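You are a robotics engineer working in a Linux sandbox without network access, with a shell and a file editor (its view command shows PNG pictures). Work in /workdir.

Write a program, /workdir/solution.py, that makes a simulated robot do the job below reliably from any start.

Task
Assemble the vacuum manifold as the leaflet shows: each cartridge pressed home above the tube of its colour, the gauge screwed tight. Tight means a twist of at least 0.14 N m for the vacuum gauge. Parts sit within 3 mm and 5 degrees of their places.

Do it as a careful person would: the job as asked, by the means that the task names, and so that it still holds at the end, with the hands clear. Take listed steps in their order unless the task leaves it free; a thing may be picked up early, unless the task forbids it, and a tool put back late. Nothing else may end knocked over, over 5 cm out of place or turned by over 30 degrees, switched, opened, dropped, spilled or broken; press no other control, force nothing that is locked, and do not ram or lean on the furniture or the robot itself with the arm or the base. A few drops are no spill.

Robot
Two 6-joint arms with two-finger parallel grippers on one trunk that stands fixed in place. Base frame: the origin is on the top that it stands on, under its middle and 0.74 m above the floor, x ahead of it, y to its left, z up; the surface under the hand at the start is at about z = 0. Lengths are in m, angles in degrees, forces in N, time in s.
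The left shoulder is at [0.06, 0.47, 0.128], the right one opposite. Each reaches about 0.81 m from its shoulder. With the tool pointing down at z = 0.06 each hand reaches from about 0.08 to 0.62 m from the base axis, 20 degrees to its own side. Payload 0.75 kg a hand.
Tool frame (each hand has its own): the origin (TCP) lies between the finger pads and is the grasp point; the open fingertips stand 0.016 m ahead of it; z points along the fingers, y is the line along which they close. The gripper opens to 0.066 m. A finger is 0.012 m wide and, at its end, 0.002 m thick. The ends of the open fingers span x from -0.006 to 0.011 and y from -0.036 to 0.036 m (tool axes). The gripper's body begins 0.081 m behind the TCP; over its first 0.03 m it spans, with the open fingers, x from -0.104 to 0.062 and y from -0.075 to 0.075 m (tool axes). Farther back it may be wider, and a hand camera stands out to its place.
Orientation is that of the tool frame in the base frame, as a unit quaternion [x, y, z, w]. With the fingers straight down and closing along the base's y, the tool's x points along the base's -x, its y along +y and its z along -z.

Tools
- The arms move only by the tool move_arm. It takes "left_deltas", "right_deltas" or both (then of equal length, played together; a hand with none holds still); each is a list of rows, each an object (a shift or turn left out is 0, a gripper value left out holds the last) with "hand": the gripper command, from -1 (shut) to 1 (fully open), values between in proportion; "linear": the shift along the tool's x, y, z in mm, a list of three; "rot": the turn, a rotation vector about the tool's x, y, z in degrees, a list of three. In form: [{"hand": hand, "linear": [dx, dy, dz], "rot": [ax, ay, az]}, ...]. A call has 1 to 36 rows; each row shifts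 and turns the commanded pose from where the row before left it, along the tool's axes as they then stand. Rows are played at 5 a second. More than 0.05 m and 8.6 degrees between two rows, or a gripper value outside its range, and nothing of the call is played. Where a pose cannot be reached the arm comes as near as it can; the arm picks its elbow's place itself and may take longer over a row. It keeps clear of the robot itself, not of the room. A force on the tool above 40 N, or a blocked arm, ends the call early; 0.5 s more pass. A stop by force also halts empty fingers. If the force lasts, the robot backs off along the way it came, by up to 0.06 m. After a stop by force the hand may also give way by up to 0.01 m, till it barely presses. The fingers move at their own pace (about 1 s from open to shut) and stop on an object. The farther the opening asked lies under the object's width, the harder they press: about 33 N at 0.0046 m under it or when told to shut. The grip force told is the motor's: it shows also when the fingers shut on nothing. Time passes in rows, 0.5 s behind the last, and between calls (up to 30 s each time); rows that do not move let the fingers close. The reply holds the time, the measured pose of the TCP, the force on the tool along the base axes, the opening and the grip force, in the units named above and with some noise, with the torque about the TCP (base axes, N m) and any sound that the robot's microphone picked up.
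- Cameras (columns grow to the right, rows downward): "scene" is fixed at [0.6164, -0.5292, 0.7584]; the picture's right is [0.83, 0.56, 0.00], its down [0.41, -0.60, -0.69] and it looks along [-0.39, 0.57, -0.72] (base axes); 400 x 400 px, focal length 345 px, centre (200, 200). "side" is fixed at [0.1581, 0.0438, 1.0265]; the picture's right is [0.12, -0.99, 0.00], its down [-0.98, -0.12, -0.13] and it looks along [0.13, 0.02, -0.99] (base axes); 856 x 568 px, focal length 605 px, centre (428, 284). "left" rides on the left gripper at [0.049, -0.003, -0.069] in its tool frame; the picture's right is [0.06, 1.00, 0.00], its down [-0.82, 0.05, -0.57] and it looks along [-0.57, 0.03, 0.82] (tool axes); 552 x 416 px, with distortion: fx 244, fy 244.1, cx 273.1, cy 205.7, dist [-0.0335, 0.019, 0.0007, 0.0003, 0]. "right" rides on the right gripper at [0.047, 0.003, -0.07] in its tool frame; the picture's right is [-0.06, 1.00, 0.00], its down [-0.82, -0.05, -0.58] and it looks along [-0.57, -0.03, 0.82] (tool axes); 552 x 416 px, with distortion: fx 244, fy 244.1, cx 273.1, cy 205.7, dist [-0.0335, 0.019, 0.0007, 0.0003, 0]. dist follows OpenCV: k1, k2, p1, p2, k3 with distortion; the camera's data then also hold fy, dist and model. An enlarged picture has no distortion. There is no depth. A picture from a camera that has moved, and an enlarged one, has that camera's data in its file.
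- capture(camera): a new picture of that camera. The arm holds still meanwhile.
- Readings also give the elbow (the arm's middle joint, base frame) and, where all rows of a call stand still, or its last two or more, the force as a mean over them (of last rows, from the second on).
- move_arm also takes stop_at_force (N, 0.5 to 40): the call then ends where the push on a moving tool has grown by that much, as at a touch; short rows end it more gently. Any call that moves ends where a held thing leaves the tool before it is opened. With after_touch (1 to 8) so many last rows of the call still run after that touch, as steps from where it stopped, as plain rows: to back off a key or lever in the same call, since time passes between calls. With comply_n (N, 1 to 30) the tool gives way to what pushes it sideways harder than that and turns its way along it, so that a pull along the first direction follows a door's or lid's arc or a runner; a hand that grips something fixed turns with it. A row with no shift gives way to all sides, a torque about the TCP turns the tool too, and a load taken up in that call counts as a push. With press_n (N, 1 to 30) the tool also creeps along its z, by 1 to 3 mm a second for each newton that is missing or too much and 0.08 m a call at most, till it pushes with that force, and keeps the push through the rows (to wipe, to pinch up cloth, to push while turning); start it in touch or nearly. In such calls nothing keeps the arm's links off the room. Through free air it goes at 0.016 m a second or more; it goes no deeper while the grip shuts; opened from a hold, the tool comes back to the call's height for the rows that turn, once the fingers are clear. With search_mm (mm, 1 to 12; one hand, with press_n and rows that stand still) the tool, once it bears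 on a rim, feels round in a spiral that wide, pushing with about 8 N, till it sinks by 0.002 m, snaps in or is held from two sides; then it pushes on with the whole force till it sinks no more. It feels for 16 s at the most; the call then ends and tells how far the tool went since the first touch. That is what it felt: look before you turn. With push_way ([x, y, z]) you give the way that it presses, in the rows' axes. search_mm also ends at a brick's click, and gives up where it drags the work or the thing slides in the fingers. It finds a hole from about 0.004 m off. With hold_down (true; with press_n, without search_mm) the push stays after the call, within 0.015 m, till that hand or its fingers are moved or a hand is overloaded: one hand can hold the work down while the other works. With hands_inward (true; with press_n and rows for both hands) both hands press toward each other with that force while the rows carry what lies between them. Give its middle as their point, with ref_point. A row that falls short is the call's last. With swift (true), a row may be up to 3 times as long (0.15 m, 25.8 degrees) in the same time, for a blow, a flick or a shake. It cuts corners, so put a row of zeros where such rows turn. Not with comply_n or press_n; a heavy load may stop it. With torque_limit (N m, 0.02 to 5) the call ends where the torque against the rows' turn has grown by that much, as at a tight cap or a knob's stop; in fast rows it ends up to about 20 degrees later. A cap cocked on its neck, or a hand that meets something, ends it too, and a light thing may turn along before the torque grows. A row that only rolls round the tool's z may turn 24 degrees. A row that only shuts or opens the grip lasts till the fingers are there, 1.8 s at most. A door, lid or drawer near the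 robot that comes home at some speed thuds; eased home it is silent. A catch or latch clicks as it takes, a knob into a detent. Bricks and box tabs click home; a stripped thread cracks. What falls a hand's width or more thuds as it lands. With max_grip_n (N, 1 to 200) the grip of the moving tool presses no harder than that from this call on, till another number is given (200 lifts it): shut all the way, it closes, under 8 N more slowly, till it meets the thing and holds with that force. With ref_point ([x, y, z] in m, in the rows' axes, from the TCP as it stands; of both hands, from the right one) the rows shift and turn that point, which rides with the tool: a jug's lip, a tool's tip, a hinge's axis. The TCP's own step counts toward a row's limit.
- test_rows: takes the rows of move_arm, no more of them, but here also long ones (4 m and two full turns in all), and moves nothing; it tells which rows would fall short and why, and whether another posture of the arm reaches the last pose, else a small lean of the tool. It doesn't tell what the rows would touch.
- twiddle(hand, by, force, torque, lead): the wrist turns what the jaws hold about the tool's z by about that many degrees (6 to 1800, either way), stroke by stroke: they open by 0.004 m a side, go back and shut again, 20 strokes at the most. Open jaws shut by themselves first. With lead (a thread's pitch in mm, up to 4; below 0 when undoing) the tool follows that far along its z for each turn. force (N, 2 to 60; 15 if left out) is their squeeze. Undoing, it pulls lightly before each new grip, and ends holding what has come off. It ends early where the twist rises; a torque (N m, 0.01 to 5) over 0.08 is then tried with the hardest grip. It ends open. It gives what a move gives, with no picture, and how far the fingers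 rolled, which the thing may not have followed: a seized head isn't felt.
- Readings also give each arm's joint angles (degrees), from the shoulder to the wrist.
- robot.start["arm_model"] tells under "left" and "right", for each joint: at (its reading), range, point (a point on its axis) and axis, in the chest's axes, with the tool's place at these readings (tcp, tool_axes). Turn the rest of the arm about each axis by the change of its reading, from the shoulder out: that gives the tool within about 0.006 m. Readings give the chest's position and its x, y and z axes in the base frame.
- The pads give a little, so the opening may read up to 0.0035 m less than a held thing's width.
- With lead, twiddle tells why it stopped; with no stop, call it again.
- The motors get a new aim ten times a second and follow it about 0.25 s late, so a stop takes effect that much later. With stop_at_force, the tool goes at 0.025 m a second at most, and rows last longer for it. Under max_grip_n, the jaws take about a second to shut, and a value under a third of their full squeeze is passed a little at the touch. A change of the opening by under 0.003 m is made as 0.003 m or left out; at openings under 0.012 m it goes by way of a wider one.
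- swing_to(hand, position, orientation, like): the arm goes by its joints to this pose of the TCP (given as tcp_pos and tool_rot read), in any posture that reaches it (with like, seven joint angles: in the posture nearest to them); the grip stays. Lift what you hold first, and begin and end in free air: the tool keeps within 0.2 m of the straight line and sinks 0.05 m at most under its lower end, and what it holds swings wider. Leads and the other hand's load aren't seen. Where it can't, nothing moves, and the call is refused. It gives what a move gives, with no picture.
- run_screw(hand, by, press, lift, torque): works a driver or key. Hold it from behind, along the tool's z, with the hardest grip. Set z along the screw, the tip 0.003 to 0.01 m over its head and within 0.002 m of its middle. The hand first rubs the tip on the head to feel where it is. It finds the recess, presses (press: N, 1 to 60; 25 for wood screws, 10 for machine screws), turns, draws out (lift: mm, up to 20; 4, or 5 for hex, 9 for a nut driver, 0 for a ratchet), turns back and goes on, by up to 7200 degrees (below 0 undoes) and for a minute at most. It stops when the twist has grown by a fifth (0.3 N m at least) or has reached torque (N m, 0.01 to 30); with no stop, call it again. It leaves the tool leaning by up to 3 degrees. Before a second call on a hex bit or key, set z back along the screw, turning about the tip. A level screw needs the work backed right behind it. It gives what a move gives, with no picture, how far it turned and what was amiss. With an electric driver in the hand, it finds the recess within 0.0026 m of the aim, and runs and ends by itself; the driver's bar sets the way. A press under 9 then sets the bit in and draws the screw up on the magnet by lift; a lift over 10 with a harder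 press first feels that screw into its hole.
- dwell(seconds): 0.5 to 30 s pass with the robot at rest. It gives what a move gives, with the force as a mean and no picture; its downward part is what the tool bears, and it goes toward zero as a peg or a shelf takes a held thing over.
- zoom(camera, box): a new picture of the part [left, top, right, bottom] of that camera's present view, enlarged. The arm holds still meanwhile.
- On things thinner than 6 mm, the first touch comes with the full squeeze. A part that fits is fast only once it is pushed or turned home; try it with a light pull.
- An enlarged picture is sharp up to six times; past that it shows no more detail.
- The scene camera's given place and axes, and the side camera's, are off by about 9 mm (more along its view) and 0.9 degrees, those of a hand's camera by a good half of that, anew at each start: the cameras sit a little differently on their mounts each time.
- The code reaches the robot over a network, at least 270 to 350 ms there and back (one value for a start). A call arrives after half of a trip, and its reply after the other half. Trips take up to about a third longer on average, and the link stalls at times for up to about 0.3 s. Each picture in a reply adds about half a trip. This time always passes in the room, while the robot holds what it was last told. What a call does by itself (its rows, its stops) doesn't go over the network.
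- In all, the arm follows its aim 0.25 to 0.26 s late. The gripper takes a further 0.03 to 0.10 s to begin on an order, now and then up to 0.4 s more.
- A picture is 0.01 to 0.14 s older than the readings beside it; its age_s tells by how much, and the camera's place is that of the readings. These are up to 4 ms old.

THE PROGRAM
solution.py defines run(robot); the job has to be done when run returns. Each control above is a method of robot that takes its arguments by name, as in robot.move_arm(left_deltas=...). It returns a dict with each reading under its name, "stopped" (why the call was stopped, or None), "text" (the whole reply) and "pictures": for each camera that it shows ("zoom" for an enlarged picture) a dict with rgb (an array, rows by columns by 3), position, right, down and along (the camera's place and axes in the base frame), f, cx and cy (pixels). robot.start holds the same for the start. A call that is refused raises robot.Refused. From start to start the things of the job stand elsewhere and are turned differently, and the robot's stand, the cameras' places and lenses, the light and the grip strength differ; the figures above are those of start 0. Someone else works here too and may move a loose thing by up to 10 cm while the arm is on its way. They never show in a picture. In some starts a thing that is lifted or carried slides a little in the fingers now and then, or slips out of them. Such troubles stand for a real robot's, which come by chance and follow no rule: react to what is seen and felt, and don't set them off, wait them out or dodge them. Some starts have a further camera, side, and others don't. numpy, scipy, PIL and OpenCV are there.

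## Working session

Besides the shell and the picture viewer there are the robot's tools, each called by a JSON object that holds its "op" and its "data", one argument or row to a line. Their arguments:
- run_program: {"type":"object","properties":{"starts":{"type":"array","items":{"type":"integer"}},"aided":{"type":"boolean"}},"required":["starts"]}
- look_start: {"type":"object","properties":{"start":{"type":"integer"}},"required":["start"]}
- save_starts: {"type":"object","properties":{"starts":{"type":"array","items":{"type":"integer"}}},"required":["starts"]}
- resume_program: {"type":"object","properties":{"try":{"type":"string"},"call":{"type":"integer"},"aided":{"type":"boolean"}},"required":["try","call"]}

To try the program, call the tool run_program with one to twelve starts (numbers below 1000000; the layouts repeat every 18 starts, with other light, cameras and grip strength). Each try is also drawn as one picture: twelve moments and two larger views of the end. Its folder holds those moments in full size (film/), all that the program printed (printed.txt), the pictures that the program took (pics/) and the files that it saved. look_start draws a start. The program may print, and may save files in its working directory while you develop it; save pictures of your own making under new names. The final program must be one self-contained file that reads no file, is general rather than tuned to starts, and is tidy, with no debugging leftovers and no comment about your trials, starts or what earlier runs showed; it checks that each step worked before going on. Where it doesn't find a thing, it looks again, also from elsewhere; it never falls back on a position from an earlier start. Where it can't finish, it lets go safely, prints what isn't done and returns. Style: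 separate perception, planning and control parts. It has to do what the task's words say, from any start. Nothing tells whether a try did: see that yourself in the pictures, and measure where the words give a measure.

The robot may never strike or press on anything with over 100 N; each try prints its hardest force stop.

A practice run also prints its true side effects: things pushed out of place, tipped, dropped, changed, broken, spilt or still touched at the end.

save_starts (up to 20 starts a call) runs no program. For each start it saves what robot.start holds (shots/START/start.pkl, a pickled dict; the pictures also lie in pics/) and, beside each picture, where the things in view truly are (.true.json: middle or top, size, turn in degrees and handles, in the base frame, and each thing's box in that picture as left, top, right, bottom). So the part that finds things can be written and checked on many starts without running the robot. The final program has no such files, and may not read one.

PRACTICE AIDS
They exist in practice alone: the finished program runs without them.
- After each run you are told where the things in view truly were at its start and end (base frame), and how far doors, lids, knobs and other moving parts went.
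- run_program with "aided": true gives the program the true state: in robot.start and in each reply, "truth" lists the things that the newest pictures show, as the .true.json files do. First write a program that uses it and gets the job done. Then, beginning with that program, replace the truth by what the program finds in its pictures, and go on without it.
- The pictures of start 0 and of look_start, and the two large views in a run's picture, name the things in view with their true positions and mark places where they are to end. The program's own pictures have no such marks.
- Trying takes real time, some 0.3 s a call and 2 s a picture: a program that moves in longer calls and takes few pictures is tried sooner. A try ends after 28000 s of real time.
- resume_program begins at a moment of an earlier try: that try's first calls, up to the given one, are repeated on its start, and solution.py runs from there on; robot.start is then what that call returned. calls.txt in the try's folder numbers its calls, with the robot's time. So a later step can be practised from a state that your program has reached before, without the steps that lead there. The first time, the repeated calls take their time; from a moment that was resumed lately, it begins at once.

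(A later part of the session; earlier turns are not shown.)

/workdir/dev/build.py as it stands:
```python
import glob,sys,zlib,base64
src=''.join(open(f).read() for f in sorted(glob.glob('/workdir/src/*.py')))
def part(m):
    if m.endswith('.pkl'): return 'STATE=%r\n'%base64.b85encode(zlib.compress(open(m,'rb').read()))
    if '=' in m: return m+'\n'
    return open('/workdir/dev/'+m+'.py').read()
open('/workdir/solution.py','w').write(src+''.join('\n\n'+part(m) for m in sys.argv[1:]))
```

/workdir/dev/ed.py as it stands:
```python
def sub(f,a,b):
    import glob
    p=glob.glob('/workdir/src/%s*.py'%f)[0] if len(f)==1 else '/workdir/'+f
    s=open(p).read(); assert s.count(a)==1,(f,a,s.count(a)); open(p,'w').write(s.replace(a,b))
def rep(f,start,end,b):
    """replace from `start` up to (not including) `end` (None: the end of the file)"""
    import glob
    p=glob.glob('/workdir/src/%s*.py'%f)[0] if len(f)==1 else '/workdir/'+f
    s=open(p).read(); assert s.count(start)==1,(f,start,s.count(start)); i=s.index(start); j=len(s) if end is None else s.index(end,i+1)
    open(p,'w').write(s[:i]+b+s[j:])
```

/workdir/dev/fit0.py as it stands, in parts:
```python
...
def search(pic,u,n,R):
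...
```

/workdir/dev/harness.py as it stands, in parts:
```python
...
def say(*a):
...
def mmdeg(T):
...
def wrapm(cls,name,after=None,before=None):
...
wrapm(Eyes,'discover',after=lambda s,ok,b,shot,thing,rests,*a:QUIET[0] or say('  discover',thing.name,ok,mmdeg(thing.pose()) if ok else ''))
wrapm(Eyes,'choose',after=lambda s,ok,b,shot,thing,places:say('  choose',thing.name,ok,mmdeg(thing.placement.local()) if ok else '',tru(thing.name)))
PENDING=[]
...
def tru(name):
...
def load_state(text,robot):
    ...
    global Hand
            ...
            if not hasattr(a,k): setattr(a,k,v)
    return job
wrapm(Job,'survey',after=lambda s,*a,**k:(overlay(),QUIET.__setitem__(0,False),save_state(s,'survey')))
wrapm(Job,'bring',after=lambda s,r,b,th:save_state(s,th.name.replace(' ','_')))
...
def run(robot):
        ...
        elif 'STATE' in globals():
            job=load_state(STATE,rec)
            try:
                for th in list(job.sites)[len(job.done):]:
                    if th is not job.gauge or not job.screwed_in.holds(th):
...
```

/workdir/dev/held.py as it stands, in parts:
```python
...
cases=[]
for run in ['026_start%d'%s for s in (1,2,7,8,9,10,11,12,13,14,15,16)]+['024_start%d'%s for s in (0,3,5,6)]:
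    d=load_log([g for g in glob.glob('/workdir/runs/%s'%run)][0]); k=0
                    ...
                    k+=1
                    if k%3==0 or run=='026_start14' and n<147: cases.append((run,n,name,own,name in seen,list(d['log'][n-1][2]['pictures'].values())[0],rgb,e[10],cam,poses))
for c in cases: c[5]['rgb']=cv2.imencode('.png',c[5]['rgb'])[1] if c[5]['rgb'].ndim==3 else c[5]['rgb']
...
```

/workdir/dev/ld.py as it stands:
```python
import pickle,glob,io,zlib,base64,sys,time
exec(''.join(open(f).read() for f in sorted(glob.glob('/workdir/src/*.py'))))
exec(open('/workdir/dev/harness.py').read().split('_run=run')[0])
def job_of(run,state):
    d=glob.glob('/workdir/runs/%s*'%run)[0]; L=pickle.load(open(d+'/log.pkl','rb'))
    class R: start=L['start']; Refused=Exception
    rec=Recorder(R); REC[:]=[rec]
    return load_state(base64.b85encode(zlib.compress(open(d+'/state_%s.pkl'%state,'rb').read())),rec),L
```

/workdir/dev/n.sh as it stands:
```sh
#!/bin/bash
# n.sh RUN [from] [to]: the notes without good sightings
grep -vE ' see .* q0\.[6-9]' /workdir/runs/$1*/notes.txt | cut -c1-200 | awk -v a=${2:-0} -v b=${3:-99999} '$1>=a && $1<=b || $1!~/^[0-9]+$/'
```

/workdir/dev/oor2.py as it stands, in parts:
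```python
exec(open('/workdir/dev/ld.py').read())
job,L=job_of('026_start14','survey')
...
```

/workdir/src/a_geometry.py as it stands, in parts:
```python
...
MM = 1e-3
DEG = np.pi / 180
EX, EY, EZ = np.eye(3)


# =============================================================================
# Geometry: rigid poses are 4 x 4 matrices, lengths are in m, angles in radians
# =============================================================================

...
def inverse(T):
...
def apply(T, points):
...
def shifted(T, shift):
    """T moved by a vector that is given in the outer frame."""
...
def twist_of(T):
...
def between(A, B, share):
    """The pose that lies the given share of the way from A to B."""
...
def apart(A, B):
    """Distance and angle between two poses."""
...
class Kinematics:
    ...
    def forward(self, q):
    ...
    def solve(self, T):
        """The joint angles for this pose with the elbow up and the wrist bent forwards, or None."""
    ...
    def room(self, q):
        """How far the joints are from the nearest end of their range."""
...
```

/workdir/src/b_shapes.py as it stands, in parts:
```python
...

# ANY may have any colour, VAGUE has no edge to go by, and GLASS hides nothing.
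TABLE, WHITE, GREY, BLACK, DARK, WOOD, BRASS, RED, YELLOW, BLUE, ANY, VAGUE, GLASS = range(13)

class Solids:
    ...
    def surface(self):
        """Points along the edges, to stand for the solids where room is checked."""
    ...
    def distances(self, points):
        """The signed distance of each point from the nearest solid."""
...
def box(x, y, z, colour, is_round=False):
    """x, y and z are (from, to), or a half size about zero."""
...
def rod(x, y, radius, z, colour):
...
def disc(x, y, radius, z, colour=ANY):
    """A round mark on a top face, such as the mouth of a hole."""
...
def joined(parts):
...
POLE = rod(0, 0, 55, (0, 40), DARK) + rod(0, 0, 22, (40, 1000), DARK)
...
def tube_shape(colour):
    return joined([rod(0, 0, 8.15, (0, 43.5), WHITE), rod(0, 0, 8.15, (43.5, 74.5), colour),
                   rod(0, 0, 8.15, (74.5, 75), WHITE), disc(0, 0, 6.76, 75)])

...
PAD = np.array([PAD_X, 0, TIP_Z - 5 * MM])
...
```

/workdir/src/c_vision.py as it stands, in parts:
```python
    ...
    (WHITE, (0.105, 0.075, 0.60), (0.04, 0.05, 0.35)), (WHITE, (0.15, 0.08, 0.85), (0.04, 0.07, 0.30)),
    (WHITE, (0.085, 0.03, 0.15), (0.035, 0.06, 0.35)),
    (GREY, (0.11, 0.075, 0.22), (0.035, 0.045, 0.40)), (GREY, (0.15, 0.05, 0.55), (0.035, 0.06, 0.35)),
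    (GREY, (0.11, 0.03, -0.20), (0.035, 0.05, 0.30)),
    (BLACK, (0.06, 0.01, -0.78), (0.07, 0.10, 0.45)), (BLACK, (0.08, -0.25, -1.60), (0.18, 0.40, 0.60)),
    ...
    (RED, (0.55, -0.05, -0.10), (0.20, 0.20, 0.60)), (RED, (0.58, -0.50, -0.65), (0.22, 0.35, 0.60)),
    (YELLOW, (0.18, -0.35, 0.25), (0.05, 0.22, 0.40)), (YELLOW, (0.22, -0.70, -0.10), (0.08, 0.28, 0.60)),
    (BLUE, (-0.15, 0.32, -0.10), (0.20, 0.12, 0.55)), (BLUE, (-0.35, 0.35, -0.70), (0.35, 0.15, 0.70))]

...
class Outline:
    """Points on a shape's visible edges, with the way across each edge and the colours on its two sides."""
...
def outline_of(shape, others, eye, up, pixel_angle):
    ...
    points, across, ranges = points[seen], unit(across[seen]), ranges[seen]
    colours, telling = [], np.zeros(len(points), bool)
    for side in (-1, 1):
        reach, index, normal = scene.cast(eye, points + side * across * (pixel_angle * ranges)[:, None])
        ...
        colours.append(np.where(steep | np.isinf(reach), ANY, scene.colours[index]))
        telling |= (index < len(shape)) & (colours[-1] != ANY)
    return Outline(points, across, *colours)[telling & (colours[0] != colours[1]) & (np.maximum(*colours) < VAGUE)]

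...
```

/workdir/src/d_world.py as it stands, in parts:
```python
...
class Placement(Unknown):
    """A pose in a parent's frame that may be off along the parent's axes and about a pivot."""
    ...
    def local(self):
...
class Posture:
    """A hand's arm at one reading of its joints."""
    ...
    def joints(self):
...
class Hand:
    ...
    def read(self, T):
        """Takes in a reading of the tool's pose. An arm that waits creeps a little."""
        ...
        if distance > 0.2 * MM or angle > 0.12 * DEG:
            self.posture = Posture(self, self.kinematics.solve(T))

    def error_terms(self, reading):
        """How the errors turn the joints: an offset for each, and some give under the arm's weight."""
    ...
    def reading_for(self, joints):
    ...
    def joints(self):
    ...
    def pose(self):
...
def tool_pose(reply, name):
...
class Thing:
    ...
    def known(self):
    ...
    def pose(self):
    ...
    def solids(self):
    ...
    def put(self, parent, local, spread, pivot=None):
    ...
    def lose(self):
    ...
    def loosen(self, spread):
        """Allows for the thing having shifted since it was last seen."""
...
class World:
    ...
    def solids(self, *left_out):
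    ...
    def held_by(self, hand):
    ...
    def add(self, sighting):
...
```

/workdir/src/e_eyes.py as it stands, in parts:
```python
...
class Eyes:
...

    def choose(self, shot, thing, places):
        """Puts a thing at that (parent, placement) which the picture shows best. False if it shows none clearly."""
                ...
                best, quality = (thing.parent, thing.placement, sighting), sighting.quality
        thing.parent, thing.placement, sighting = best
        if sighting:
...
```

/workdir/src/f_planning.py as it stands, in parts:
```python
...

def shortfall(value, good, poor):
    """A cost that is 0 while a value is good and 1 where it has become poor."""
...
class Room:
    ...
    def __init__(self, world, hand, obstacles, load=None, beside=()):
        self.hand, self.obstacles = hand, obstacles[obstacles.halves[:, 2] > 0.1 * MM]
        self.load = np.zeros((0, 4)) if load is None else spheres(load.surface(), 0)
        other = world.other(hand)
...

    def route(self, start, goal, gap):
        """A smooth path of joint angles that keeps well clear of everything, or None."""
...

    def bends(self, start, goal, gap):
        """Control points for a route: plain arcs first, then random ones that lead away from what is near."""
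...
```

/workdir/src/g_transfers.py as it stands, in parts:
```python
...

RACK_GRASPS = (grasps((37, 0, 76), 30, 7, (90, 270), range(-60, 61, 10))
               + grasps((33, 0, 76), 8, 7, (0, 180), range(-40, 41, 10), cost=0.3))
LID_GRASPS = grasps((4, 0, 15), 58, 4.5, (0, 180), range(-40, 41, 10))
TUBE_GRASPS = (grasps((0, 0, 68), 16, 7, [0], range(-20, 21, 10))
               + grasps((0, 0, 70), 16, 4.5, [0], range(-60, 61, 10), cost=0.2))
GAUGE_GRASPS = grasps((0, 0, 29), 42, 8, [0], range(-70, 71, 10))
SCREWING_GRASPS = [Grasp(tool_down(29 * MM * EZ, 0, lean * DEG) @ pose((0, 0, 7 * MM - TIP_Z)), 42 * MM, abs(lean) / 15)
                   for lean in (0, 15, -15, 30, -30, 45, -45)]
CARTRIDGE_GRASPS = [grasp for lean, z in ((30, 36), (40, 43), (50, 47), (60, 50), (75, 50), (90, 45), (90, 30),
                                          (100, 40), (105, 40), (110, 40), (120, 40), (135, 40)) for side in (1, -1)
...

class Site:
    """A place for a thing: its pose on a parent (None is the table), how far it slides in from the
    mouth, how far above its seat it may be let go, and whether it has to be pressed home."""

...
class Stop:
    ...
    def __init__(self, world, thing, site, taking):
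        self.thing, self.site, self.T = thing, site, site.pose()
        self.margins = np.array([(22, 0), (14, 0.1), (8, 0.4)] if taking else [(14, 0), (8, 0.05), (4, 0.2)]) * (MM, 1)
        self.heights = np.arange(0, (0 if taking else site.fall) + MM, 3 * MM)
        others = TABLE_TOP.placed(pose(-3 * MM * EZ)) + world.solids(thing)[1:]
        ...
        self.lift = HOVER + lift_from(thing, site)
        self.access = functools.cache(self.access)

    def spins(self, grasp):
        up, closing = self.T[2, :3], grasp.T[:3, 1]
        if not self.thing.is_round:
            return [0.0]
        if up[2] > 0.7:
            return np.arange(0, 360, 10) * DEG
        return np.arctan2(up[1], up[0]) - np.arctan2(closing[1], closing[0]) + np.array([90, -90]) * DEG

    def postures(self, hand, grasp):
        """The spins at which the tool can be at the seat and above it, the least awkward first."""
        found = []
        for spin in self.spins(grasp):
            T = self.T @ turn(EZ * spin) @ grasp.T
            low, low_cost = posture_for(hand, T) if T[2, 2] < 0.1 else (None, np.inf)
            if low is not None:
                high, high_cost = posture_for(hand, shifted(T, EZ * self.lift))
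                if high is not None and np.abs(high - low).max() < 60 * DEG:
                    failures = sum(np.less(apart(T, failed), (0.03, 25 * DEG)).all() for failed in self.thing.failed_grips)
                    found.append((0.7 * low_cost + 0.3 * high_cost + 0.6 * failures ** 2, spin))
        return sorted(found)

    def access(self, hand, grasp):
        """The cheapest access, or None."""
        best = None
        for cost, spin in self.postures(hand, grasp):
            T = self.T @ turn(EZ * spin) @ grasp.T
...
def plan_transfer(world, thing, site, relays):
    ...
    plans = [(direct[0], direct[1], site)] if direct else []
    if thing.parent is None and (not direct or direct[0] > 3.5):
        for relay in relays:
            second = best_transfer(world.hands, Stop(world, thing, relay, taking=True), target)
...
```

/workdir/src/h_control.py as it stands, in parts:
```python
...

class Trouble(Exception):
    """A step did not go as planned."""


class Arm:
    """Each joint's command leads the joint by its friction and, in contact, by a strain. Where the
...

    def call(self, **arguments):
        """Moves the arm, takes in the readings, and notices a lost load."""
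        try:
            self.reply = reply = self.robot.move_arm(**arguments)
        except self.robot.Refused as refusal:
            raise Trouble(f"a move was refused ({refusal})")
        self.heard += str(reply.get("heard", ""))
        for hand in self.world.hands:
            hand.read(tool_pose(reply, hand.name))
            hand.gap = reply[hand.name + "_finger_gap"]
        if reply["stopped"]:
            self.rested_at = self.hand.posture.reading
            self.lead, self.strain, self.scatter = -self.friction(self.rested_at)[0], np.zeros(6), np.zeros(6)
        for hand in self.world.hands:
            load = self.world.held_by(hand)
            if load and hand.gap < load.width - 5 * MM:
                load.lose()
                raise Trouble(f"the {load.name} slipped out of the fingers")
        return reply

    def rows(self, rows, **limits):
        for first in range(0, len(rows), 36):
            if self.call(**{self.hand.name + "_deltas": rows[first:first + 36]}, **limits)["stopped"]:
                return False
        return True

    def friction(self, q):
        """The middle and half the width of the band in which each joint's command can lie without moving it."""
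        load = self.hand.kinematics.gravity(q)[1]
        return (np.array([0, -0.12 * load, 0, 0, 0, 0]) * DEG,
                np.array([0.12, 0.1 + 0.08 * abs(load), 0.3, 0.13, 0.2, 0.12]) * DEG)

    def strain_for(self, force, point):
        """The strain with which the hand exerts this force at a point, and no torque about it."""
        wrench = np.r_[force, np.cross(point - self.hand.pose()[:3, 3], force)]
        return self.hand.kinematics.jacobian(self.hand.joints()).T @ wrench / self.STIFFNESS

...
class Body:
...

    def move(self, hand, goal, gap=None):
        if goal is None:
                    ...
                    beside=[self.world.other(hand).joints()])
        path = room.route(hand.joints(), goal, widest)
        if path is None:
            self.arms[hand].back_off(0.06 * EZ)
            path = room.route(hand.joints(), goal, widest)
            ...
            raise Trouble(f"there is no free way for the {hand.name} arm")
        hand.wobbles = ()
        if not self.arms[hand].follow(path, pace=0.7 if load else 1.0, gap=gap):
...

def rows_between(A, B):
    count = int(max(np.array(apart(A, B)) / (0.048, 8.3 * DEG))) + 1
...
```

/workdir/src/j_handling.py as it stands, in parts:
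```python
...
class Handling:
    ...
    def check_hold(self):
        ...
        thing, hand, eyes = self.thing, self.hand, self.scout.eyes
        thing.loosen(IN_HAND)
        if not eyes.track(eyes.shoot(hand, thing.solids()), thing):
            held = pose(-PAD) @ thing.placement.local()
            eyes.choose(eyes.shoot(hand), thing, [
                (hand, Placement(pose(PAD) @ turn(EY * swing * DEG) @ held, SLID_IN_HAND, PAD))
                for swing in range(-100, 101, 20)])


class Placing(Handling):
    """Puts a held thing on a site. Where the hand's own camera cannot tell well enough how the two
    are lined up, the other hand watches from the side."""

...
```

View /workdir/pics/t.png

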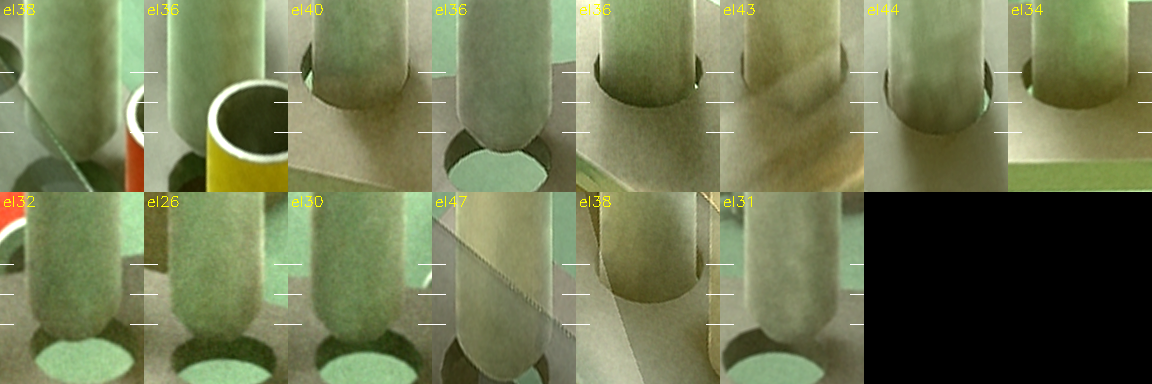

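```bash
cd /workdir && export OMP_NUM_THREADS=1 && cat > /tmp/e.py <<'E'
exec(open('/workdir/dev/ed.py').read())
sub('b','''# ANY may have any colour, VAGUE has no edge to go by, and GLASS hides nothing.
TABLE, WHITE, GREY, BLACK, DARK, WOOD, BRASS, RED, YELLOW, BLUE, ANY, VAGUE, GLASS = range(13)''',
'''# PALE is white that may be shaded, ANY may have any colour, VAGUE has no edge to go by, and GLASS hides nothing.
TABLE, WHITE, PALE, GREY, BLACK, DARK, WOOD, BRASS, RED, YELLOW, BLUE, ANY, VAGUE, GLASS = range(14)''')
sub('b','''    return joined([rod(0, 0, 8.15, (0, 43.5), WHITE), rod(0, 0, 8.15, (43.5, 74.5), colour),
                   rod(0, 0, 8.15, (74.5, 75), WHITE), disc(0, 0, 6.76, 75)])''',
'''    return joined([rod(0, 0, 8.15, (3.5, 43.5), WHITE), rod(0, 0, 8.15, (43.5, 74.5), colour),
                   rod(0, 0, 8.15, (74.5, 75), WHITE), disc(0, 0, 6.76, 75), rod(0, 0, 6, (0, 3.5), VAGUE)])''')
sub('c','''    (WHITE, (0.085, 0.03, 0.15), (0.035, 0.06, 0.35)),
''','''    (WHITE, (0.085, 0.03, 0.15), (0.035, 0.06, 0.35)),
    (PALE, (0.11, 0.06, 0.50), (0.06, 0.07, 0.50)), (PALE, (0.09, -0.01, -0.25), (0.06, 0.11, 0.60)),
''')
sub('c','''    (YELLOW, (0.18, -0.35, 0.25), (0.05, 0.22, 0.40)), (YELLOW, (0.22, -0.70, -0.10), (0.08, 0.28, 0.60)),
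    (BLUE, (-0.15, 0.32, -0.10), (0.20, 0.12, 0.55)), (BLUE, (-0.35, 0.35, -0.70), (0.35, 0.15, 0.70))]''',
'''    (RED, (0.55, -0.47, -1.10), (0.20, 0.25, 0.45)),
    (YELLOW, (0.18, -0.35, 0.25), (0.05, 0.22, 0.40)), (YELLOW, (0.22, -0.70, -0.10), (0.08, 0.28, 0.60)),
    (YELLOW, (0.17, -0.78, -0.65), (0.06, 0.20, 0.45)),
    (BLUE, (-0.15, 0.32, -0.10), (0.20, 0.12, 0.55)), (BLUE, (-0.35, 0.35, -0.70), (0.35, 0.15, 0.70)),
    (BLUE, (-0.35, 0.28, -1.15), (0.35, 0.15, 0.45))]''')
sub('c','''    colours, telling = [], np.zeros(len(points), bool)
''','''    shaded = scene.rounds & (scene.colours == WHITE) & (scene.frames[:, :3, 2] @ up > 0.7)
    colours, looks, telling = [], [], np.zeros(len(points), bool)
''')
sub('c','''        telling |= (index < len(shape)) & (colours[-1] != ANY)
    return Outline(points, across, *colours)[''','''        looks.append(np.where(shaded[index] & (colours[-1] == WHITE), PALE, colours[-1]))
        telling |= (index < len(shape)) & (colours[-1] != ANY)
    return Outline(points, across, *looks)[''')
E
python3 /tmp/e.py; head -c 600 dev/replay.py; python3 dev/held2.py
```

```text
exec(open('/workdir/dev/common.py').read())
def load_log(path):
    d=pickle.load(open(path+'/log.pkl','rb'))
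    for name,kw,r in d['log']:
        for p in r['pictures'].values():
            if p['rgb'].ndim<3: p['rgb']=cv2.imdecode(p['rgb'],cv2.IMREAD_UNCHANGED)
    return d
def pics_of(d):
    return [(i,name,kw,r,list(r['pictures'].values())[0]) for i,(name,kw,r) in enumerate(d['log']) if r['pictures']]
class Fake:
    def __init__(self,d): self.start=d['start']; self.next=None
    def capture(self,**k): return self.next
    zoom=capture
def true_poses(tr):
    """model poses from a truttube own 95 right [0.57 0.6  0.62 0.65 0.69] wrong 281 [0.41 0.53 0.6  0.63 0.72]
cartridge own 134 right [0.22 0.58 0.63 0.71 0.8 ] wrong 419 [0.36 0.41 0.49 0.55 0.85]
tube side 22 right [0.43 0.48 0.49 0.53 0.61] wrong 81 [0.38 0.47 0.57 0.62 0.68]
['start2/349 0.37', 'start8/366 0.22', 'start11/315 0.44', 'start14/125 0.50', 'start14/129 0.49', 'start14/133 0.43', 'start14/135 0.48']
```

```bash
cd /workdir && export OMP_NUM_THREADS=1 && cat > /tmp/e.py <<'E'
exec(open('/workdir/dev/ed.py').read())
# control
sub('h','''class Trouble(Exception):
    """A step did not go as planned."""


''','')
sub('a','''EX, EY, EZ = np.eye(3)
''','''EX, EY, EZ = np.eye(3)


class Trouble(Exception):
    """A step did not go as planned."""
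''')
sub('d','''            self.posture = Posture(self, self.kinematics.solve(T))

    def error_terms''','''            reading = self.kinematics.solve(T)
            if reading is None:
                raise Trouble(f"the {self.name} arm is overstretched")
            self.posture = Posture(self, reading)

    def error_terms''')
rep('h','    def call(self','    def friction','''    def call(self, **arguments):
        """Moves the arm, takes in the readings, and notices a lost load. False if the move ended early."""
        try:
            self.reply = reply = self.robot.move_arm(**arguments)
        except self.robot.Refused as refusal:
            raise Trouble(f"a move was refused ({refusal})")
        self.heard += str(reply.get("heard", ""))
        for hand in self.world.hands:
            hand.read(tool_pose(reply, hand.name))
            hand.gap = reply[hand.name + "_finger_gap"]
        stopped = reply["stopped"] or "hand out of reach" in reply["text"]
        if stopped:
            self.rested_at = self.hand.posture.reading
            self.lead, self.strain, self.scatter = -self.friction(self.rested_at)[0], np.zeros(6), np.zeros(6)
        for hand in self.world.hands:
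            load = self.world.held_by(hand)
            if load and hand.gap < load.width - 5 * MM:
                load.lose()
                raise Trouble(f"the {load.name} slipped out of the fingers")
        return not stopped

    def rows(self, rows, **limits):
        return all(self.call(**{self.hand.name + "_deltas": rows[first:first + 36]}, **limits)
                   for first in range(0, len(rows), 36))

    def can_follow(self, path):
        """Asks the robot whether it would keep clear of itself along a path."""
        picks = np.linspace(0, len(path) - 1, 30).round().astype(int)
        poses = [self.hand.kinematics.forward(self.hand.reading_for(q)) for q in path[picks]]
        rows = [row_between(A, B) for A, B in zip(poses, poses[1:])]
        try:
            return "would fall short" not in self.robot.test_rows(**{self.hand.name + "_deltas": rows})["text"]
        except self.robot.Refused:
            return False

''')
rep('h','        path = room.route(hand.joints(), goal, widest)\n        if path is None:\n            self.arms','        hand.wobbles = ()','''        path = self.route(room, goal, widest)
        if path is None:
            self.arms[hand].back_off(0.06 * EZ)
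            path = self.route(room, goal, widest)
        if path is None:
            raise Trouble(f"there is no free way for the {hand.name} arm")
''')
sub('h','''    def move(self, hand, goal, gap=None):''','''    def route(self, room, goal, gap):
        paths = itertools.islice(room.routes(room.hand.joints(), goal, gap), 6)
        return next(filter(self.arms[room.hand].can_follow, paths), None)

    def move(self, hand, goal, gap=None):''')
rep('h','def rows_between',None,'''def row_between(A, B):
    twist = twist_of(inverse(A) @ B)
    return {"linear": (twist[:3] / MM).tolist(), "rot": (twist[3:] / DEG).tolist()}


def rows_between(A, B):
    count = int(max(np.array(apart(A, B)) / (0.048, 8.3 * DEG))) + 1
    poses = [between(A, B, share) for share in np.linspace(0, 1, count + 1)]
    return [row_between(a, b) for a, b in zip(poses, poses[1:])]
''')
rep('f','    def route(self','    def bends','''    def routes(self, start, goal, gap):
        """Smooth paths of joint angles that keep well clear of everything."""
        ends = [min(self.clearance(q, gap) - 1.5 * MM, 0.02) for q in (start, goal)]
        paths = (bezier([start, *bend, goal], 48) for bend in self.bends(start, goal, gap))
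        return (path for path in paths if self.is_free(path, gap, ends))

''')
sub('f','''        self.hand, self.obstacles = hand, obstacles[obstacles.halves[:, 2] > 0.1 * MM]
''','''        self.hand, self.obstacles = hand, obstacles[obstacles.halves[:, 2] > 0.1 * MM] + AROUND_POLE
''')
sub('f','''def shortfall(value''','''AROUND_POLE = rod(0, 0, 45, (250, 1000), ANY) + box((-400, 0), 22, (0, 1000), ANY)


def shortfall(value''')
E
python3 /tmp/e.py; python3 - <<'E'
import pickle,glob
for f in glob.glob('/workdir/runs/*/self.pkl'):
    s,out=pickle.load(open(f,'rb')); seen=set()
    for o in out:
        k=o[3][:25]
        if k not in seen and len(seen)<4: seen.add(k); print(repr(o[3][:420]))
E
```

```text
'every row is in reach'
"right hand would fall short: row 1 (row 1: the arm would meet the robot's body; short by 0.132 m and 57.0 degrees; no clear posture reaches the last pose from here; it does with the tool turned by [-10.0, -3.0, -11.0] degrees about the base axes)"
"left hand would fall short: row 1 (row 1: the arm would meet the robot's body; short by 0.015 m and 5.0 degrees; no clear posture reaches the last pose from here; it does with the tool turned by [11.0, 11.0, 0.0] degrees about the base axes)"
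```

```bash
cd /workdir && export OMP_NUM_THREADS=1 OPENBLAS_NUM_THREADS=1 && cat > /tmp/e.py <<'E'
exec(open('/workdir/dev/ed.py').read())
sub('g','''    if thing.parent is None and (not direct or direct[0] > 3.5):
''','''    can_take = any(itertools.starmap(source.access, itertools.product(world.hands, thing.grasps)))
    if can_take and thing.parent is None and (not direct or direct[0] > 3.5):
''')
E
python3 /tmp/e.py; cat > dev/mc.py <<'E'
exec(open('/workdir/dev/ld.py').read())
import pickle
kind,count=sys.argv[1],int(sys.argv[2]); rng=np.random.default_rng(1); out=[]; t0=time.time()
runs=['026_start%d'%s for s in (1,2,7,8,9,10,11,12,13,15,16)]+['024_start%d'%s for s in (0,3,5,6)]
for run in runs:
    job,L=job_of(run+'/'[:0] if run!='026_start1' else '026_start[1]',{'cart':'tight','lid':'blue_tube','rack':'survey'}[kind]) if run!='026_start1' else (None,None)
    if job is None: continue
    for k in range(count):
        th={'cart':list(job.cartridges.values())[k%3],'lid':job.lid,'rack':job.rack}[kind]
        old=th.placement; T0=th.pose(); mid=apply(T0,th.middle)*[1,1,0]
        while True:
            a,r=rng.uniform(0,2*np.pi),rng.uniform(0.05,0.1); yaw=rng.uniform(-60,60)*DEG if kind=='cart' else rng.uniform(-5,5)*DEG
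            T=pose(mid+r*np.array([np.cos(a),np.sin(a),0]))@turn(EZ*yaw)@pose(-mid)@T0
            gaps={o.name:o.solids().distances(apply(T,th.shape.surface())).min() for o in job.world.things if o is not th and o.known()}
            gaps['pole']=POLE.distances(apply(T,th.shape.surface())).min()
            if min(gaps.values())>0.0005 and apply(T,th.shape.surface())[:,0].min()>-0.03: break
        th.put(None,T,FREE_ON_TABLE); t=time.time()
        src=Stop(job.world,th,Site(None,T),True); tgt=Stop(job.world,th,job.sites[th],False)
        d=best_transfer(job.world.hands,src,tgt); can=d or any(itertools.starmap(src.access,itertools.product(job.world.hands,th.grasps)))
        near=min(gaps,key=gaps.get); out.append((run,th.name,T,near,gaps[near],d and d[0],bool(can),time.time()-t))
        th.placement=old
pickle.dump(out,open('/workdir/dev/mc_%s.pkl'%kind,'wb'))
print(kind,len(out),'direct',sum(o[5] is not None for o in out),'takeable',sum(o[6] for o in out),'time max %.0f'%max(o[7] for o in out),'total %.0f'%(time.time()-t0))
print('; '.join('%s %s %.0f'%(o[0][9:],o[3],o[4]/MM) for o in sorted(out,key=lambda o:(o[3],o[4])) if not o[6]))
E
(python3 dev/mc.py cart 24 > /tmp/c.txt 2>&1 &) ; python3 dev/mc.py lid 10; python3 dev/mc.py rack 6; sleep 60; cat /tmp/c.txt
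```

```text
lid 140 direct 124 takeable 129 time max 0 total 42
2 pole 184; 11 tank 1; 11 tank 2; 7 tank 170; 3 tank 175; 3 tank 184; 7 tank 189; 7 tank 197; 2 tank 198; 7 tank 221; 3 tank 231
rack 84 direct 79 takeable 84 time max 0 total 14

cart 336 direct 267 takeable 297 time max 0 total 58
15 blue cartridge 4; 13 leaflet 1; 0 leaflet 2; 0 leaflet 4; 0 leaflet 8; 8 leaflet 13; 8 leaflet 34; 3 pole 14; 9 red cartridge 31; 0 red cartridge 34; 6 red cartridge 69; 6 red cartridge 83; 6 red cartridge 93; 6 red cartridge 94; 10 stand 1; 11 stand 1; 5 stand 8; 9 stand 8; 11 stand 106; 2 stand 125; 8 tank 2; 16 tank 5; 12 tank 5; 13 tank 12; 8 tank 15; 12 tank 17; 13 tank 17; 3 tank 19; 16 tank 23; 0 tank 24; 12 tank 37; 2 tank 41; 2 tank 42; 16 yellow cartridge 3; 16 yellow cartridge 5; 12 yellow cartridge 6; 6 yellow cartridge 22; 6 yellow cartridge 23; 6 yellow cartridge 40
```

```bash
cd /workdir && export OMP_NUM_THREADS=1 OPENBLAS_NUM_THREADS=1 && cat > dev/mc2.py <<'E'
exec(open('/workdir/dev/ld.py').read())
import pickle
for kind in sys.argv[1:]:
    for o in pickle.load(open('/workdir/dev/mc_%s.pkl'%kind,'rb')):
        if not o[6] and o[4]>0.03:
            T=o[2]; m=apply(T,(0,0,0.036)) if kind=='cart' else T[:3,3]; ax=T[:3,2] if kind=='cart' else T[:3,0]
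            print(kind,o[0][9:],o[1],m[:2]/MM,'yaw %.0f'%(np.arctan2(ax[1],ax[0])/DEG),'from shoulder %.0f'%(np.hypot(m[0]-.06,abs(m[1])-.47)/MM),o[3],'%.0f'%(o[4]/MM))
E
python3 dev/mc2.py lid cart
```

```text
lid 2 lid [ 79.1 315.1] yaw 34 from shoulder 156 pole 184
lid 2 lid [115.4 327.5] yaw 33 from shoulder 153 tank 198
lid 7 lid [120.9 343.8] yaw -141 from shoulder 140 tank 170
lid 7 lid [ 93.8 343.2] yaw -143 from shoulder 131 tank 189
lid 7 lid [119.2 373.4] yaw -141 from shoulder 113 tank 197
lid 7 lid [103.9 381.8] yaw -147 from shoulder 99 tank 221
lid 3 lid [ 75.3 305.6] yaw 18 from shoulder 165 tank 175
lid 3 lid [134.3 388.4] yaw 23 from shoulder 110 tank 231
lid 3 lid [101.5 332.9] yaw 24 from shoulder 143 tank 184
cart 2 blue cartridge [347.9 -22.8] yaw -107 from shoulder 532 tank 42
cart 2 yellow cartridge [  57.7 -361.3] yaw -117 from shoulder 109 stand 125
cart 2 blue cartridge [348.7 -36.5] yaw -120 from shoulder 521 tank 41
cart 8 red cartridge [455.8   6. ] yaw -70 from shoulder 610 leaflet 34
cart 9 yellow cartridge [304.4 -50.5] yaw 4 from shoulder 485 red cartridge 31
cart 11 red cartridge [ 183.6 -483.7] yaw 143 from shoulder 124 stand 106
cart 12 yellow cartridge [233.4 -44.2] yaw -82 from shoulder 460 tank 37
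cart 0 yellow cartridge [284.3  28.8] yaw 89 from shoulder 495 red cartridge 34
cart 6 red cartridge [ 216.5 -426.1] yaw -76 from shoulder 163 yellow cartridge 40
cart 6 yellow cartridge [ 104.8 -407.1] yaw -32 from shoulder 77 red cartridge 94
cart 6 yellow cartridge [  97.2 -385.2] yaw -123 from shoulder 93 red cartridge 93
cart 6 yellow cartridge [  97.  -361.3] yaw -132 from shoulder 115 red cartridge 83
cart 6 yellow cartridge [ 134.4 -373.7] yaw -63 from shoulder 122 red cartridge 69
```

```bash
cd /workdir && export OMP_NUM_THREADS=1 OPENBLAS_NUM_THREADS=1 && cat > /tmp/e.py <<'E'
exec(open('/workdir/dev/ed.py').read())
rep('g','LID_GRASPS = ','GAUGE_GRASPS','''LID_GRASPS = (grasps((4, 0, 15), 58, 4.5, (0, 180), range(-40, 41, 10))
              + grasps((0, 0, 27), 14, 5, range(0, 360, 45), range(-40, 41, 20), cost=3))
TUBE_GRASPS = (grasps((0, 0, 68), 16, 7, [0], range(-20, 21, 10))
               + grasps((0, 0, 70), 16, 4.5, [0], range(-60, 61, 10), cost=0.2)
               + awkward_grasps(16, (20, 40, 60)))
''')
rep('g','CARTRIDGE_GRASPS = ','\n\nclass Site','''CARTRIDGE_GRASPS = awkward_grasps(15.5, (20, 40, 60)) + [
    grasp for lean, z in ((30, 36), (40, 43), (50, 47), (60, 50), (75, 50), (90, 45), (90, 30), (100, 40), (105, 40),
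                          (110, 40), (120, 40), (135, 40))
    for side in (1, -1) for grasp in grasps((0, 0, z), 15.5, 4.5, [0], [side * lean], best_lean=side * 65)]
''')
sub('g','''RACK_GRASPS = ''','''def awkward_grasps(width, heights):
    """Shallow grasps across a slim thing, for where it lies close to something."""
    return [grasp for z in heights for side in (1, -1) for grasp in grasps(
        (0, 0, z), width, 3.2, [0], side * np.arange(45, 136, 22.5), cost=1, best_lean=side * 90)]


RACK_GRASPS = ''')
rep('g','    def spins(self','    def access(self','''    def spins(self, grasp):
        """How a round thing may be taken to be turned, each with a cost: if it lies, the fingers close about level."""
        up, closing = self.T[2, :3], grasp.T[:3, 1]
        if not self.thing.is_round:
            return [(0.0, 0.0)]
        if up[2] > 0.7:
            return [(spin * DEG, 0.0) for spin in range(0, 360, 10)]
        level = np.arctan2(up[1], up[0]) - np.arctan2(closing[1], closing[0])
        return [(level + (side + roll) * DEG, abs(roll) / 15) for side in (90, -90) for roll in self.rolls]

    def postures(self, hand, grasp):
        """The spins at which the tool can be at the seat and above it, the least awkward first."""
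        found = []
        for spin, cost in self.spins(grasp):
            T = self.T @ turn(EZ * spin) @ grasp.T
            low, low_cost = posture_for(hand, T) if T[2, 2] < 0.1 else (None, np.inf)
            if low is not None:
                high, high_cost = posture_for(hand, shifted(T, EZ * self.lift))
                if high is not None and np.abs(high - low).max() < 60 * DEG:
                    failures = sum(np.less(apart(T, failed), (0.03, 25 * DEG)).all()
                                   for failed in self.thing.failed_grips)
                    found.append((cost + 0.7 * low_cost + 0.3 * high_cost + 0.6 * failures ** 2, spin))
        return sorted(found)

''')
sub('g','''        self.margins = np.array([(22, 0), (14, 0.1), (8, 0.4)] if taking else [(14, 0), (8, 0.05), (4, 0.2)]) * (MM, 1)
''','''        margins = [(22, 0), (14, 0.1), (8, 0.4), (5, 1.5)] if taking else [(14, 0), (8, 0.05), (4, 0.2)]
        self.margins = np.array(margins) * (MM, 1)
        self.rolls = (0, 12, -12, 24, -24, 36, -36, 46, -46) if taking else (0,)
''')
sub('g','self.access = functools.cache(self.access)','self.postures, self.access = functools.cache(self.postures), functools.cache(self.access)')
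E
python3 /tmp/e.py; (python3 dev/mc.py cart 24 > /tmp/c.txt 2>&1 &) ; python3 dev/mc.py lid 10; sleep 200; cat /tmp/c.txt
```

```text
lid 140 direct 137 takeable 137 time max 0 total 44
7 tank 197; 7 tank 221; 3 tank 231
cart 336 direct 325 takeable 332 time max 3 total 194
6 red cartridge 93; 6 red cartridge 94; 11 stand 1; 6 yellow cartridge 22
```

```bash
cd /workdir && export OMP_NUM_THREADS=1 && python3 - <<'E'
import glob,re
for d in sorted(glob.glob('runs/02[46]*')):
    held=None; ev=[]
    for l in open(d+'/notes.txt'):
        m=re.match(r'\s*(\d+) TAKE (\w+) (.*) t=',l)
        if m: hand,name=m.group(2)[0],m.group(3); held=None
        if re.search(r'grip 0 ->',l): held=name
        if 'PLACED' in l or re.search(r'grip [1-9]',l): held=None
        m=re.match(r'\s*(\d+)\s+(\w) see (.*) q(\S+) n\d+ moved \[(.*)\] \[(.*)\]',l)
        if m and m.group(3)==held and m.group(2)==hand:
            t=[float(x) for x in m.group(5).split()]; r=[float(x) for x in m.group(6).split()]
            if max(map(abs,t))>2.5 or max(map(abs,r))>3.5: ev.append('%s %s q%s %s %s'%(m.group(1),held,m.group(4),t,r))
        if 'choose' in l: ev.append(l[:40].strip())
    print(d[5:],'; '.join(ev)[:420])
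E
```

```text
024_start0 
024_start1 
024_start2 
024_start3 35 rack q0.79 [0.3, 0.1, -5.4] [0.0, -0.2, -0.0]
024_start5 
024_start6 
026_start1 
026_start10 99   choose yellow tube False  [0.21, -; 168 gauge q0.67 [0.0, -0.2, -3.2] [0.1, -0.1, -0.0]; 276   choose yellow cartridge False  [0.
026_start11 95   choose yellow tube False  [0.302,
026_start12 34   choose rack False  [0.465, 0.042,; 84   choose red tube False  [0.392, -0.; 161   choose lid False  [0.239, 0.242, 0; 189   choose gauge False  [0.443, -0.428
026_start13 265   choose red cartridge True [-44.7
026_start14 37   choose rack False  [0.414, 0.228,; 117   choose yellow tube False  [0.192,; 120   choose yellow tube False  [0.311,; 139   choose yellow tube False  [0.194,
026_start15 124   choose blue tube False  [0.233, -0; 336 blue cartridge q0.63 [-2.7, -0.7, -0.3] [-0.0, 0.2, 0.4]
026_start16 34 rack q0.77 [-0.3, 1.5, -2.6] [-0.1, 0.0, -0.1]; 141 lid q0.79 [-0.8, -2.9, -0.5] [-0.5, 0.1, -0.3]; 308 blue cartridge q0.81 [-2.6, 1.0, 0.1] [0.1, 0.1, -0.3]
026_start2 69   choose red tube False  [0.205, -0.; 99   choose yellow tube False  [0.218,; 350   choose blue cartridge False  [0.39
026_start7 95   choose yellow tube False  [0.188,; 98   choose yellow tube False  [0.235,; 126   choose blue tube False  [0.186, -0
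026_start8 97   choose yellow tube False  [0.219,; 289 red cartridge q0.53 [-6.5, -4.7, 3.2] [-1.5, 1.5, 0.1]; 308   choose yellow cartridge False  [0.
026_start9 138 blue tube q0.56 [-0.4, -3.2, 0.5] [-2.7, 0.6, 0.0]
```

```bash
cd /workdir && export OMP_NUM_THREADS=1 OPENBLAS_NUM_THREADS=1 && cat > /tmp/e.py <<'E'
exec(open('/workdir/dev/ed.py').read())
rep('e','    def choose(self','        thing.parent, thing.placement, sighting = best','''    def choose(self, shot, thing, places, good=SURE_FIT):
        """Puts a thing at the first (parent, placement) that no later one clearly beats in the picture.
        False if the picture shows it at none."""
        best = thing.parent, thing.placement, None
        for thing.parent, thing.placement in places:
            sighting = self.sight(shot, thing)
            if sighting and sighting.quality > good:
                best, good = (thing.parent, thing.placement, sighting), sighting.quality + 0.04
''')
rep('j','''        thing.loosen(IN_HAND)
        if not eyes.track(eyes.shoot(hand, thing.solids()), thing):''','\n\nclass Placing','''        thing.loosen(IN_HAND)
        held = pose(-PAD) @ thing.placement.local()
        swung = [(hand, Placement(pose(PAD) @ turn(EY * swing * DEG) @ held, SLID_IN_HAND, PAD))
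                 for swing in sorted(range(-100, 101, 20), key=abs)]
        if not eyes.choose(eyes.shoot(hand, thing.solids()), thing, [(hand, thing.placement), swung[0]], eyes.GOOD_FIT):
            eyes.choose(eyes.shoot(hand), thing, swung)
''')
sub('dev/harness.py','''wrapm(Eyes,'choose',after=lambda s,ok,b,shot,thing,places:say('  choose',thing.name,ok,mmdeg(thing.placement.local()) if ok else '',tru(thing.name)))''',
'''wrapm(Eyes,'choose',before=lambda s,shot,thing,places,*a:thing.placement and thing.placement.local(),
      after=lambda s,ok,b,shot,thing,places,*a:say('  choose',thing.name,ok and [p[1] for p in places].index(thing.placement),'slid '+mmdeg(inverse(b)@thing.placement.local()) if ok and b is not None else '',tru(thing.name)))''')
sub('dev/harness.py','''    return job
wrapm(Job,'survey\'''','''    for h,a in job.body.arms.items() if robot.start.get('time_s') else ():
        T=tool_pose(robot.start,h.name); h.gap=robot.start[h.name+'_finger_gap']
        if apart(h.kinematics.forward(h.posture.reading),T)[0]>5*MM: h.read(T); h.wobbles=(); a.rested_at=h.posture.reading; a.lead,a.strain,a.scatter=np.zeros((3,6))
    return job
_rows=Arm.rows
def _droprows(s,rows,**k):
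    load=s.world.held_by(s.hand); D=globals().get('DROP',{})
    if load and load.name in D and len(rows)>14 and s.hand.pose()[2,3]<0.25:
        i=int(D.pop(load.name)*(len(rows)-8)); rows=[dict(r) for r in rows]; rows[i]['hand']=grip_value(load.width+0.012); rows[i+4]['hand']=-1; say('PROVOKED DROP',load.name)
    return _rows(s,rows,**k)
Arm.rows=_droprows
wrapm(Job,'survey\'''')
sub('dev/harness.py','''            job=load_state(STATE,rec)
''','''            job=load_state(STATE,rec)
            if 'prepare' in globals(): prepare(job)
''')
E
python3 /tmp/e.py; python3 dev/build.py harness runs/026_start9/state_red_cartridge.pkl; sed -n 300,310p runs/026_start9/calls.txt | cut -c1-120
```

```text
300 670.0 s move_arm
301 670.3 s zoom
302 673.0 s move_arm
303 676.3 s move_arm
304 676.6 s capture
305 680.5 s move_arm
306 680.8 s zoom
307 714.2 s move_arm
308 714.5 s zoom
309 746.9 s move_arm
310 747.2 s zoom
```

{"op": "resume_program", "data": {
  "try": "026_start9",
  "call": 308,
  "aided": true
}}

```text
start 9: the program ran to its end; ended at 983 s after 139 calls; force stops 0; side effects: none; picture: runs/028_start9/film.png
truly, at the start (base frame, m): manifold tank middle [0.299, 0.038, 0.053], turned 0.0 degrees; collection rack middle [0.443, 0.198, 0.042], turned -92.0 degrees; manifold lid middle [0.173, 0.249, 0.016], turned -78.0 degrees; red collection tube middle [0.23, -0.237, 0.042], turned -101.0 degrees; yellow collection tube middle [0.221, -0.286, 0.042], turned -101.0 degrees; blue collection tube middle [0.24, -0.188, 0.042], turned -101.0 degrees; vacuum gauge middle [0.239, -0.346, 0.04], turned -101.0 degrees; red cartridge middle [0.227, -0.087, 0.009], turned -94.0 degrees; yellow cartridge middle [0.356, -0.073, 0.009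], turned 129.0 degrees; blue cartridge middle [0.383, -0.165, 0.009], turned 5.0 degrees; cartridge stand middle [0.254, -0.273, 0.016], turned -101.0 degrees; leaflet middle [0.605, -0.01, 0.133], turned -90.0 degrees
truly, at the end (base frame, m): manifold tank middle [0.299, 0.038, 0.053], turned 0.0 degrees; collection rack middle [0.29, 0.037, 0.056], turned 0.0 degrees; manifold lid middle [0.289, 0.037, 0.116], turned 0.0 degrees; red collection tube middle [0.222, 0.038, 0.057], turned -72.0 degrees; yellow collection tube middle [0.255, 0.038, 0.057], turned -60.0 degrees; blue collection tube middle [0.291, 0.037, 0.057], turned -72.0 degrees; vacuum gauge middle [0.359, 0.037, 0.14], turned -91.0 degrees; red cartridge middle [0.221, 0.038, 0.157], turned -149.0 degrees; yellow cartridge middle [0.255, 0.037, 0.157], turned -81.0 degrees; blue cartridge middle [0.289, 0.037, 0.157], turned -27.0 degrees; cartridge stand middle [0.253, -0.273, 0.016], turned -101.0 degrees; top plate middle [0.275, 0.865, 0.014], turned -84.0 degrees
```

```bash
cd /workdir && python3 dev/sum.py 028; dev/n.sh 028 0 60 | cut -c1-170
```

```text
028_start9 139 END t=983  | misses {} | v4;  13 yellow cartridge is not where it was; v17; v32;  35 fingers did not get round yellow cartridge; v41; relay yellow cartridge
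  0 STATE red_cartridge
  0 TAKE right yellow cartridge t=714 lean -60 open 38 cost 0.1
  3   r MISS yellow cartridge q0.02 n88
  3   r MISS yellow cartridge q0.02 n86
  4   r MISS yellow cartridge q0.01 n178
  4   r MISS yellow cartridge q0.02 n178
  4 VERIFY yellow cartridge t=719
  7   r MISS yellow cartridge q0.01 n210
  7   r MISS yellow cartridge q0.01 n210
 10   r MISS yellow cartridge q0.01 n173
 10   r MISS yellow cartridge q0.02 n173
 13   r MISS yellow cartridge q0.01 n210
 13   r MISS yellow cartridge q0.01 n210
 13 TROUBLE the yellow cartridge is not where it was
 13 FIND yellow cartridge t=735
 14   slide 47: off [ 0.3 -1.1 -2.4] 0.4° F [ 1.   1.1 -6.2]
 17   discover yellow cartridge True [262.5  -7.8   7.4] [ 14.6  86.5 -15.2]
 17 VERIFY yellow cartridge t=742
 20 TAKE right yellow cartridge t=746 lean -60 open 24 cost 3.8
 24   slide 39: off [0.6 0.3 0. ] 0.2° F [-0.9 -2.1  3.9]
 26   slide 3: off [0.6 1.  0.3] 0.5° F [1.2 1.5 3.1]
 27   slide 20: off [ 3.  -1.7  4.5] 0.4° F [ -6.3 -11.    9.8]
 28   slide 6: off [ 3.1 -1.5  4.4] 0.4° F [ 0.3 -6.9 13.2]
 29   slide 6: off [ 3.3 -1.3  4.4] 0.7° F [-1.9 -9.  17.6]
 30   slide 6: off [ 3.3 -1.3  4.4] 0.7° F [-0.5 -9.9 19.8]
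 31   grip 24 -> 24.6 1.9
 32   slide 60: off [ -9.    4.3 -12. ] 1.5° F [ 0.5  0.6 -6.2]
 32 VERIFY yellow cartridge t=780
 35 TROUBLE the fingers did not get round the yellow cartridge
 35 TAKE right yellow cartridge t=783 lean 68 open 24 cost 3.8
 39   slide 36: off [ 0.5 -0.   0.4] 0.4° F [-4.2 -5.4  2. ]
 40   r MISS yellow cartridge q0.26 n136
 40   r MISS yellow cartridge q0.33 n136
 41   slide 37: off [ 0.   0.2 -1.4] 0.4° F [ 2.8  3.6 -5.9]
 41 VERIFY yellow cartridge t=807
 48   slide 40: off [1.3 1.2 1.6] 0.4° F [-2.  -3.7  1.4]
 49   r MISS yellow cartridge q0.44 n136
 49   r MISS yellow cartridge q0.30 n141
 50   slide 4: off [1.4 1.9 1.6] 0.4° F [-1.2 -2.1  3.1]
 51   slide 3: off [-1.4 -2.1 -3.4] 0.6° F [3.6 3.2 1.1]
 52   slide 4: off [-0.6 -0.1  0.3] 0.3° F [-1.5 -1.6 -3.5]
 53   slide 20: off [ 0.5 -0.7  2.3] 0.2° F [-6.8 -8.6  5.4]
 54   slide 2: off [1. 0. 2.] 0.5° F [-2.8 -6.1  9.9]
 55   slide 2: off [ 0.9 -0.1  2.1] 0.3° F [-6.2 -8.4  6.4]
 56   slide 2: off [1. 0. 2.] 0.5° F [ -6.3 -10.1  10.7]
 57   grip 0 -> 15.0 27.2
 58   slide 35: off [-1.  -1.5 -7.3] 0.5° F [ 0.9  0.7 -5.7]
 59   choose yellow cartridge 0 slid [-3.6 -1.3  1.4] [-2.   5.2 -0. ] [0.296, -0.02, 0.036] z[0.021, 0.051] yaw76.0 tilt88
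 59 PUT yellow cartridge on None t=836 h 0 open 29 cost 0.1
```

```bash
cd /workdir && cat > dev/drops.py <<'E'
_run1=run
def run(robot):
    global DROP
    rng=np.random.default_rng(int(abs(robot.start['left_tcp_pos'][0])*1e4)+SEED)
    c=['red','yellow','blue']
    names=[n for n in (['rack'],['lid'],['gauge'])[rng.integers(3)]]+[c[rng.integers(3)]+' tube',c[rng.integers(3)]+' cartridge'] if not globals().get('ONLY') else ONLY
    DROP={n:rng.uniform(0,FAR) for n in names}; print({k:round(v,2) for k,v in DROP.items()})
    _run1(robot)
E
python3 dev/build.py harness SEED=0 FAR=0.6 drops
```

```text
(no output)
```

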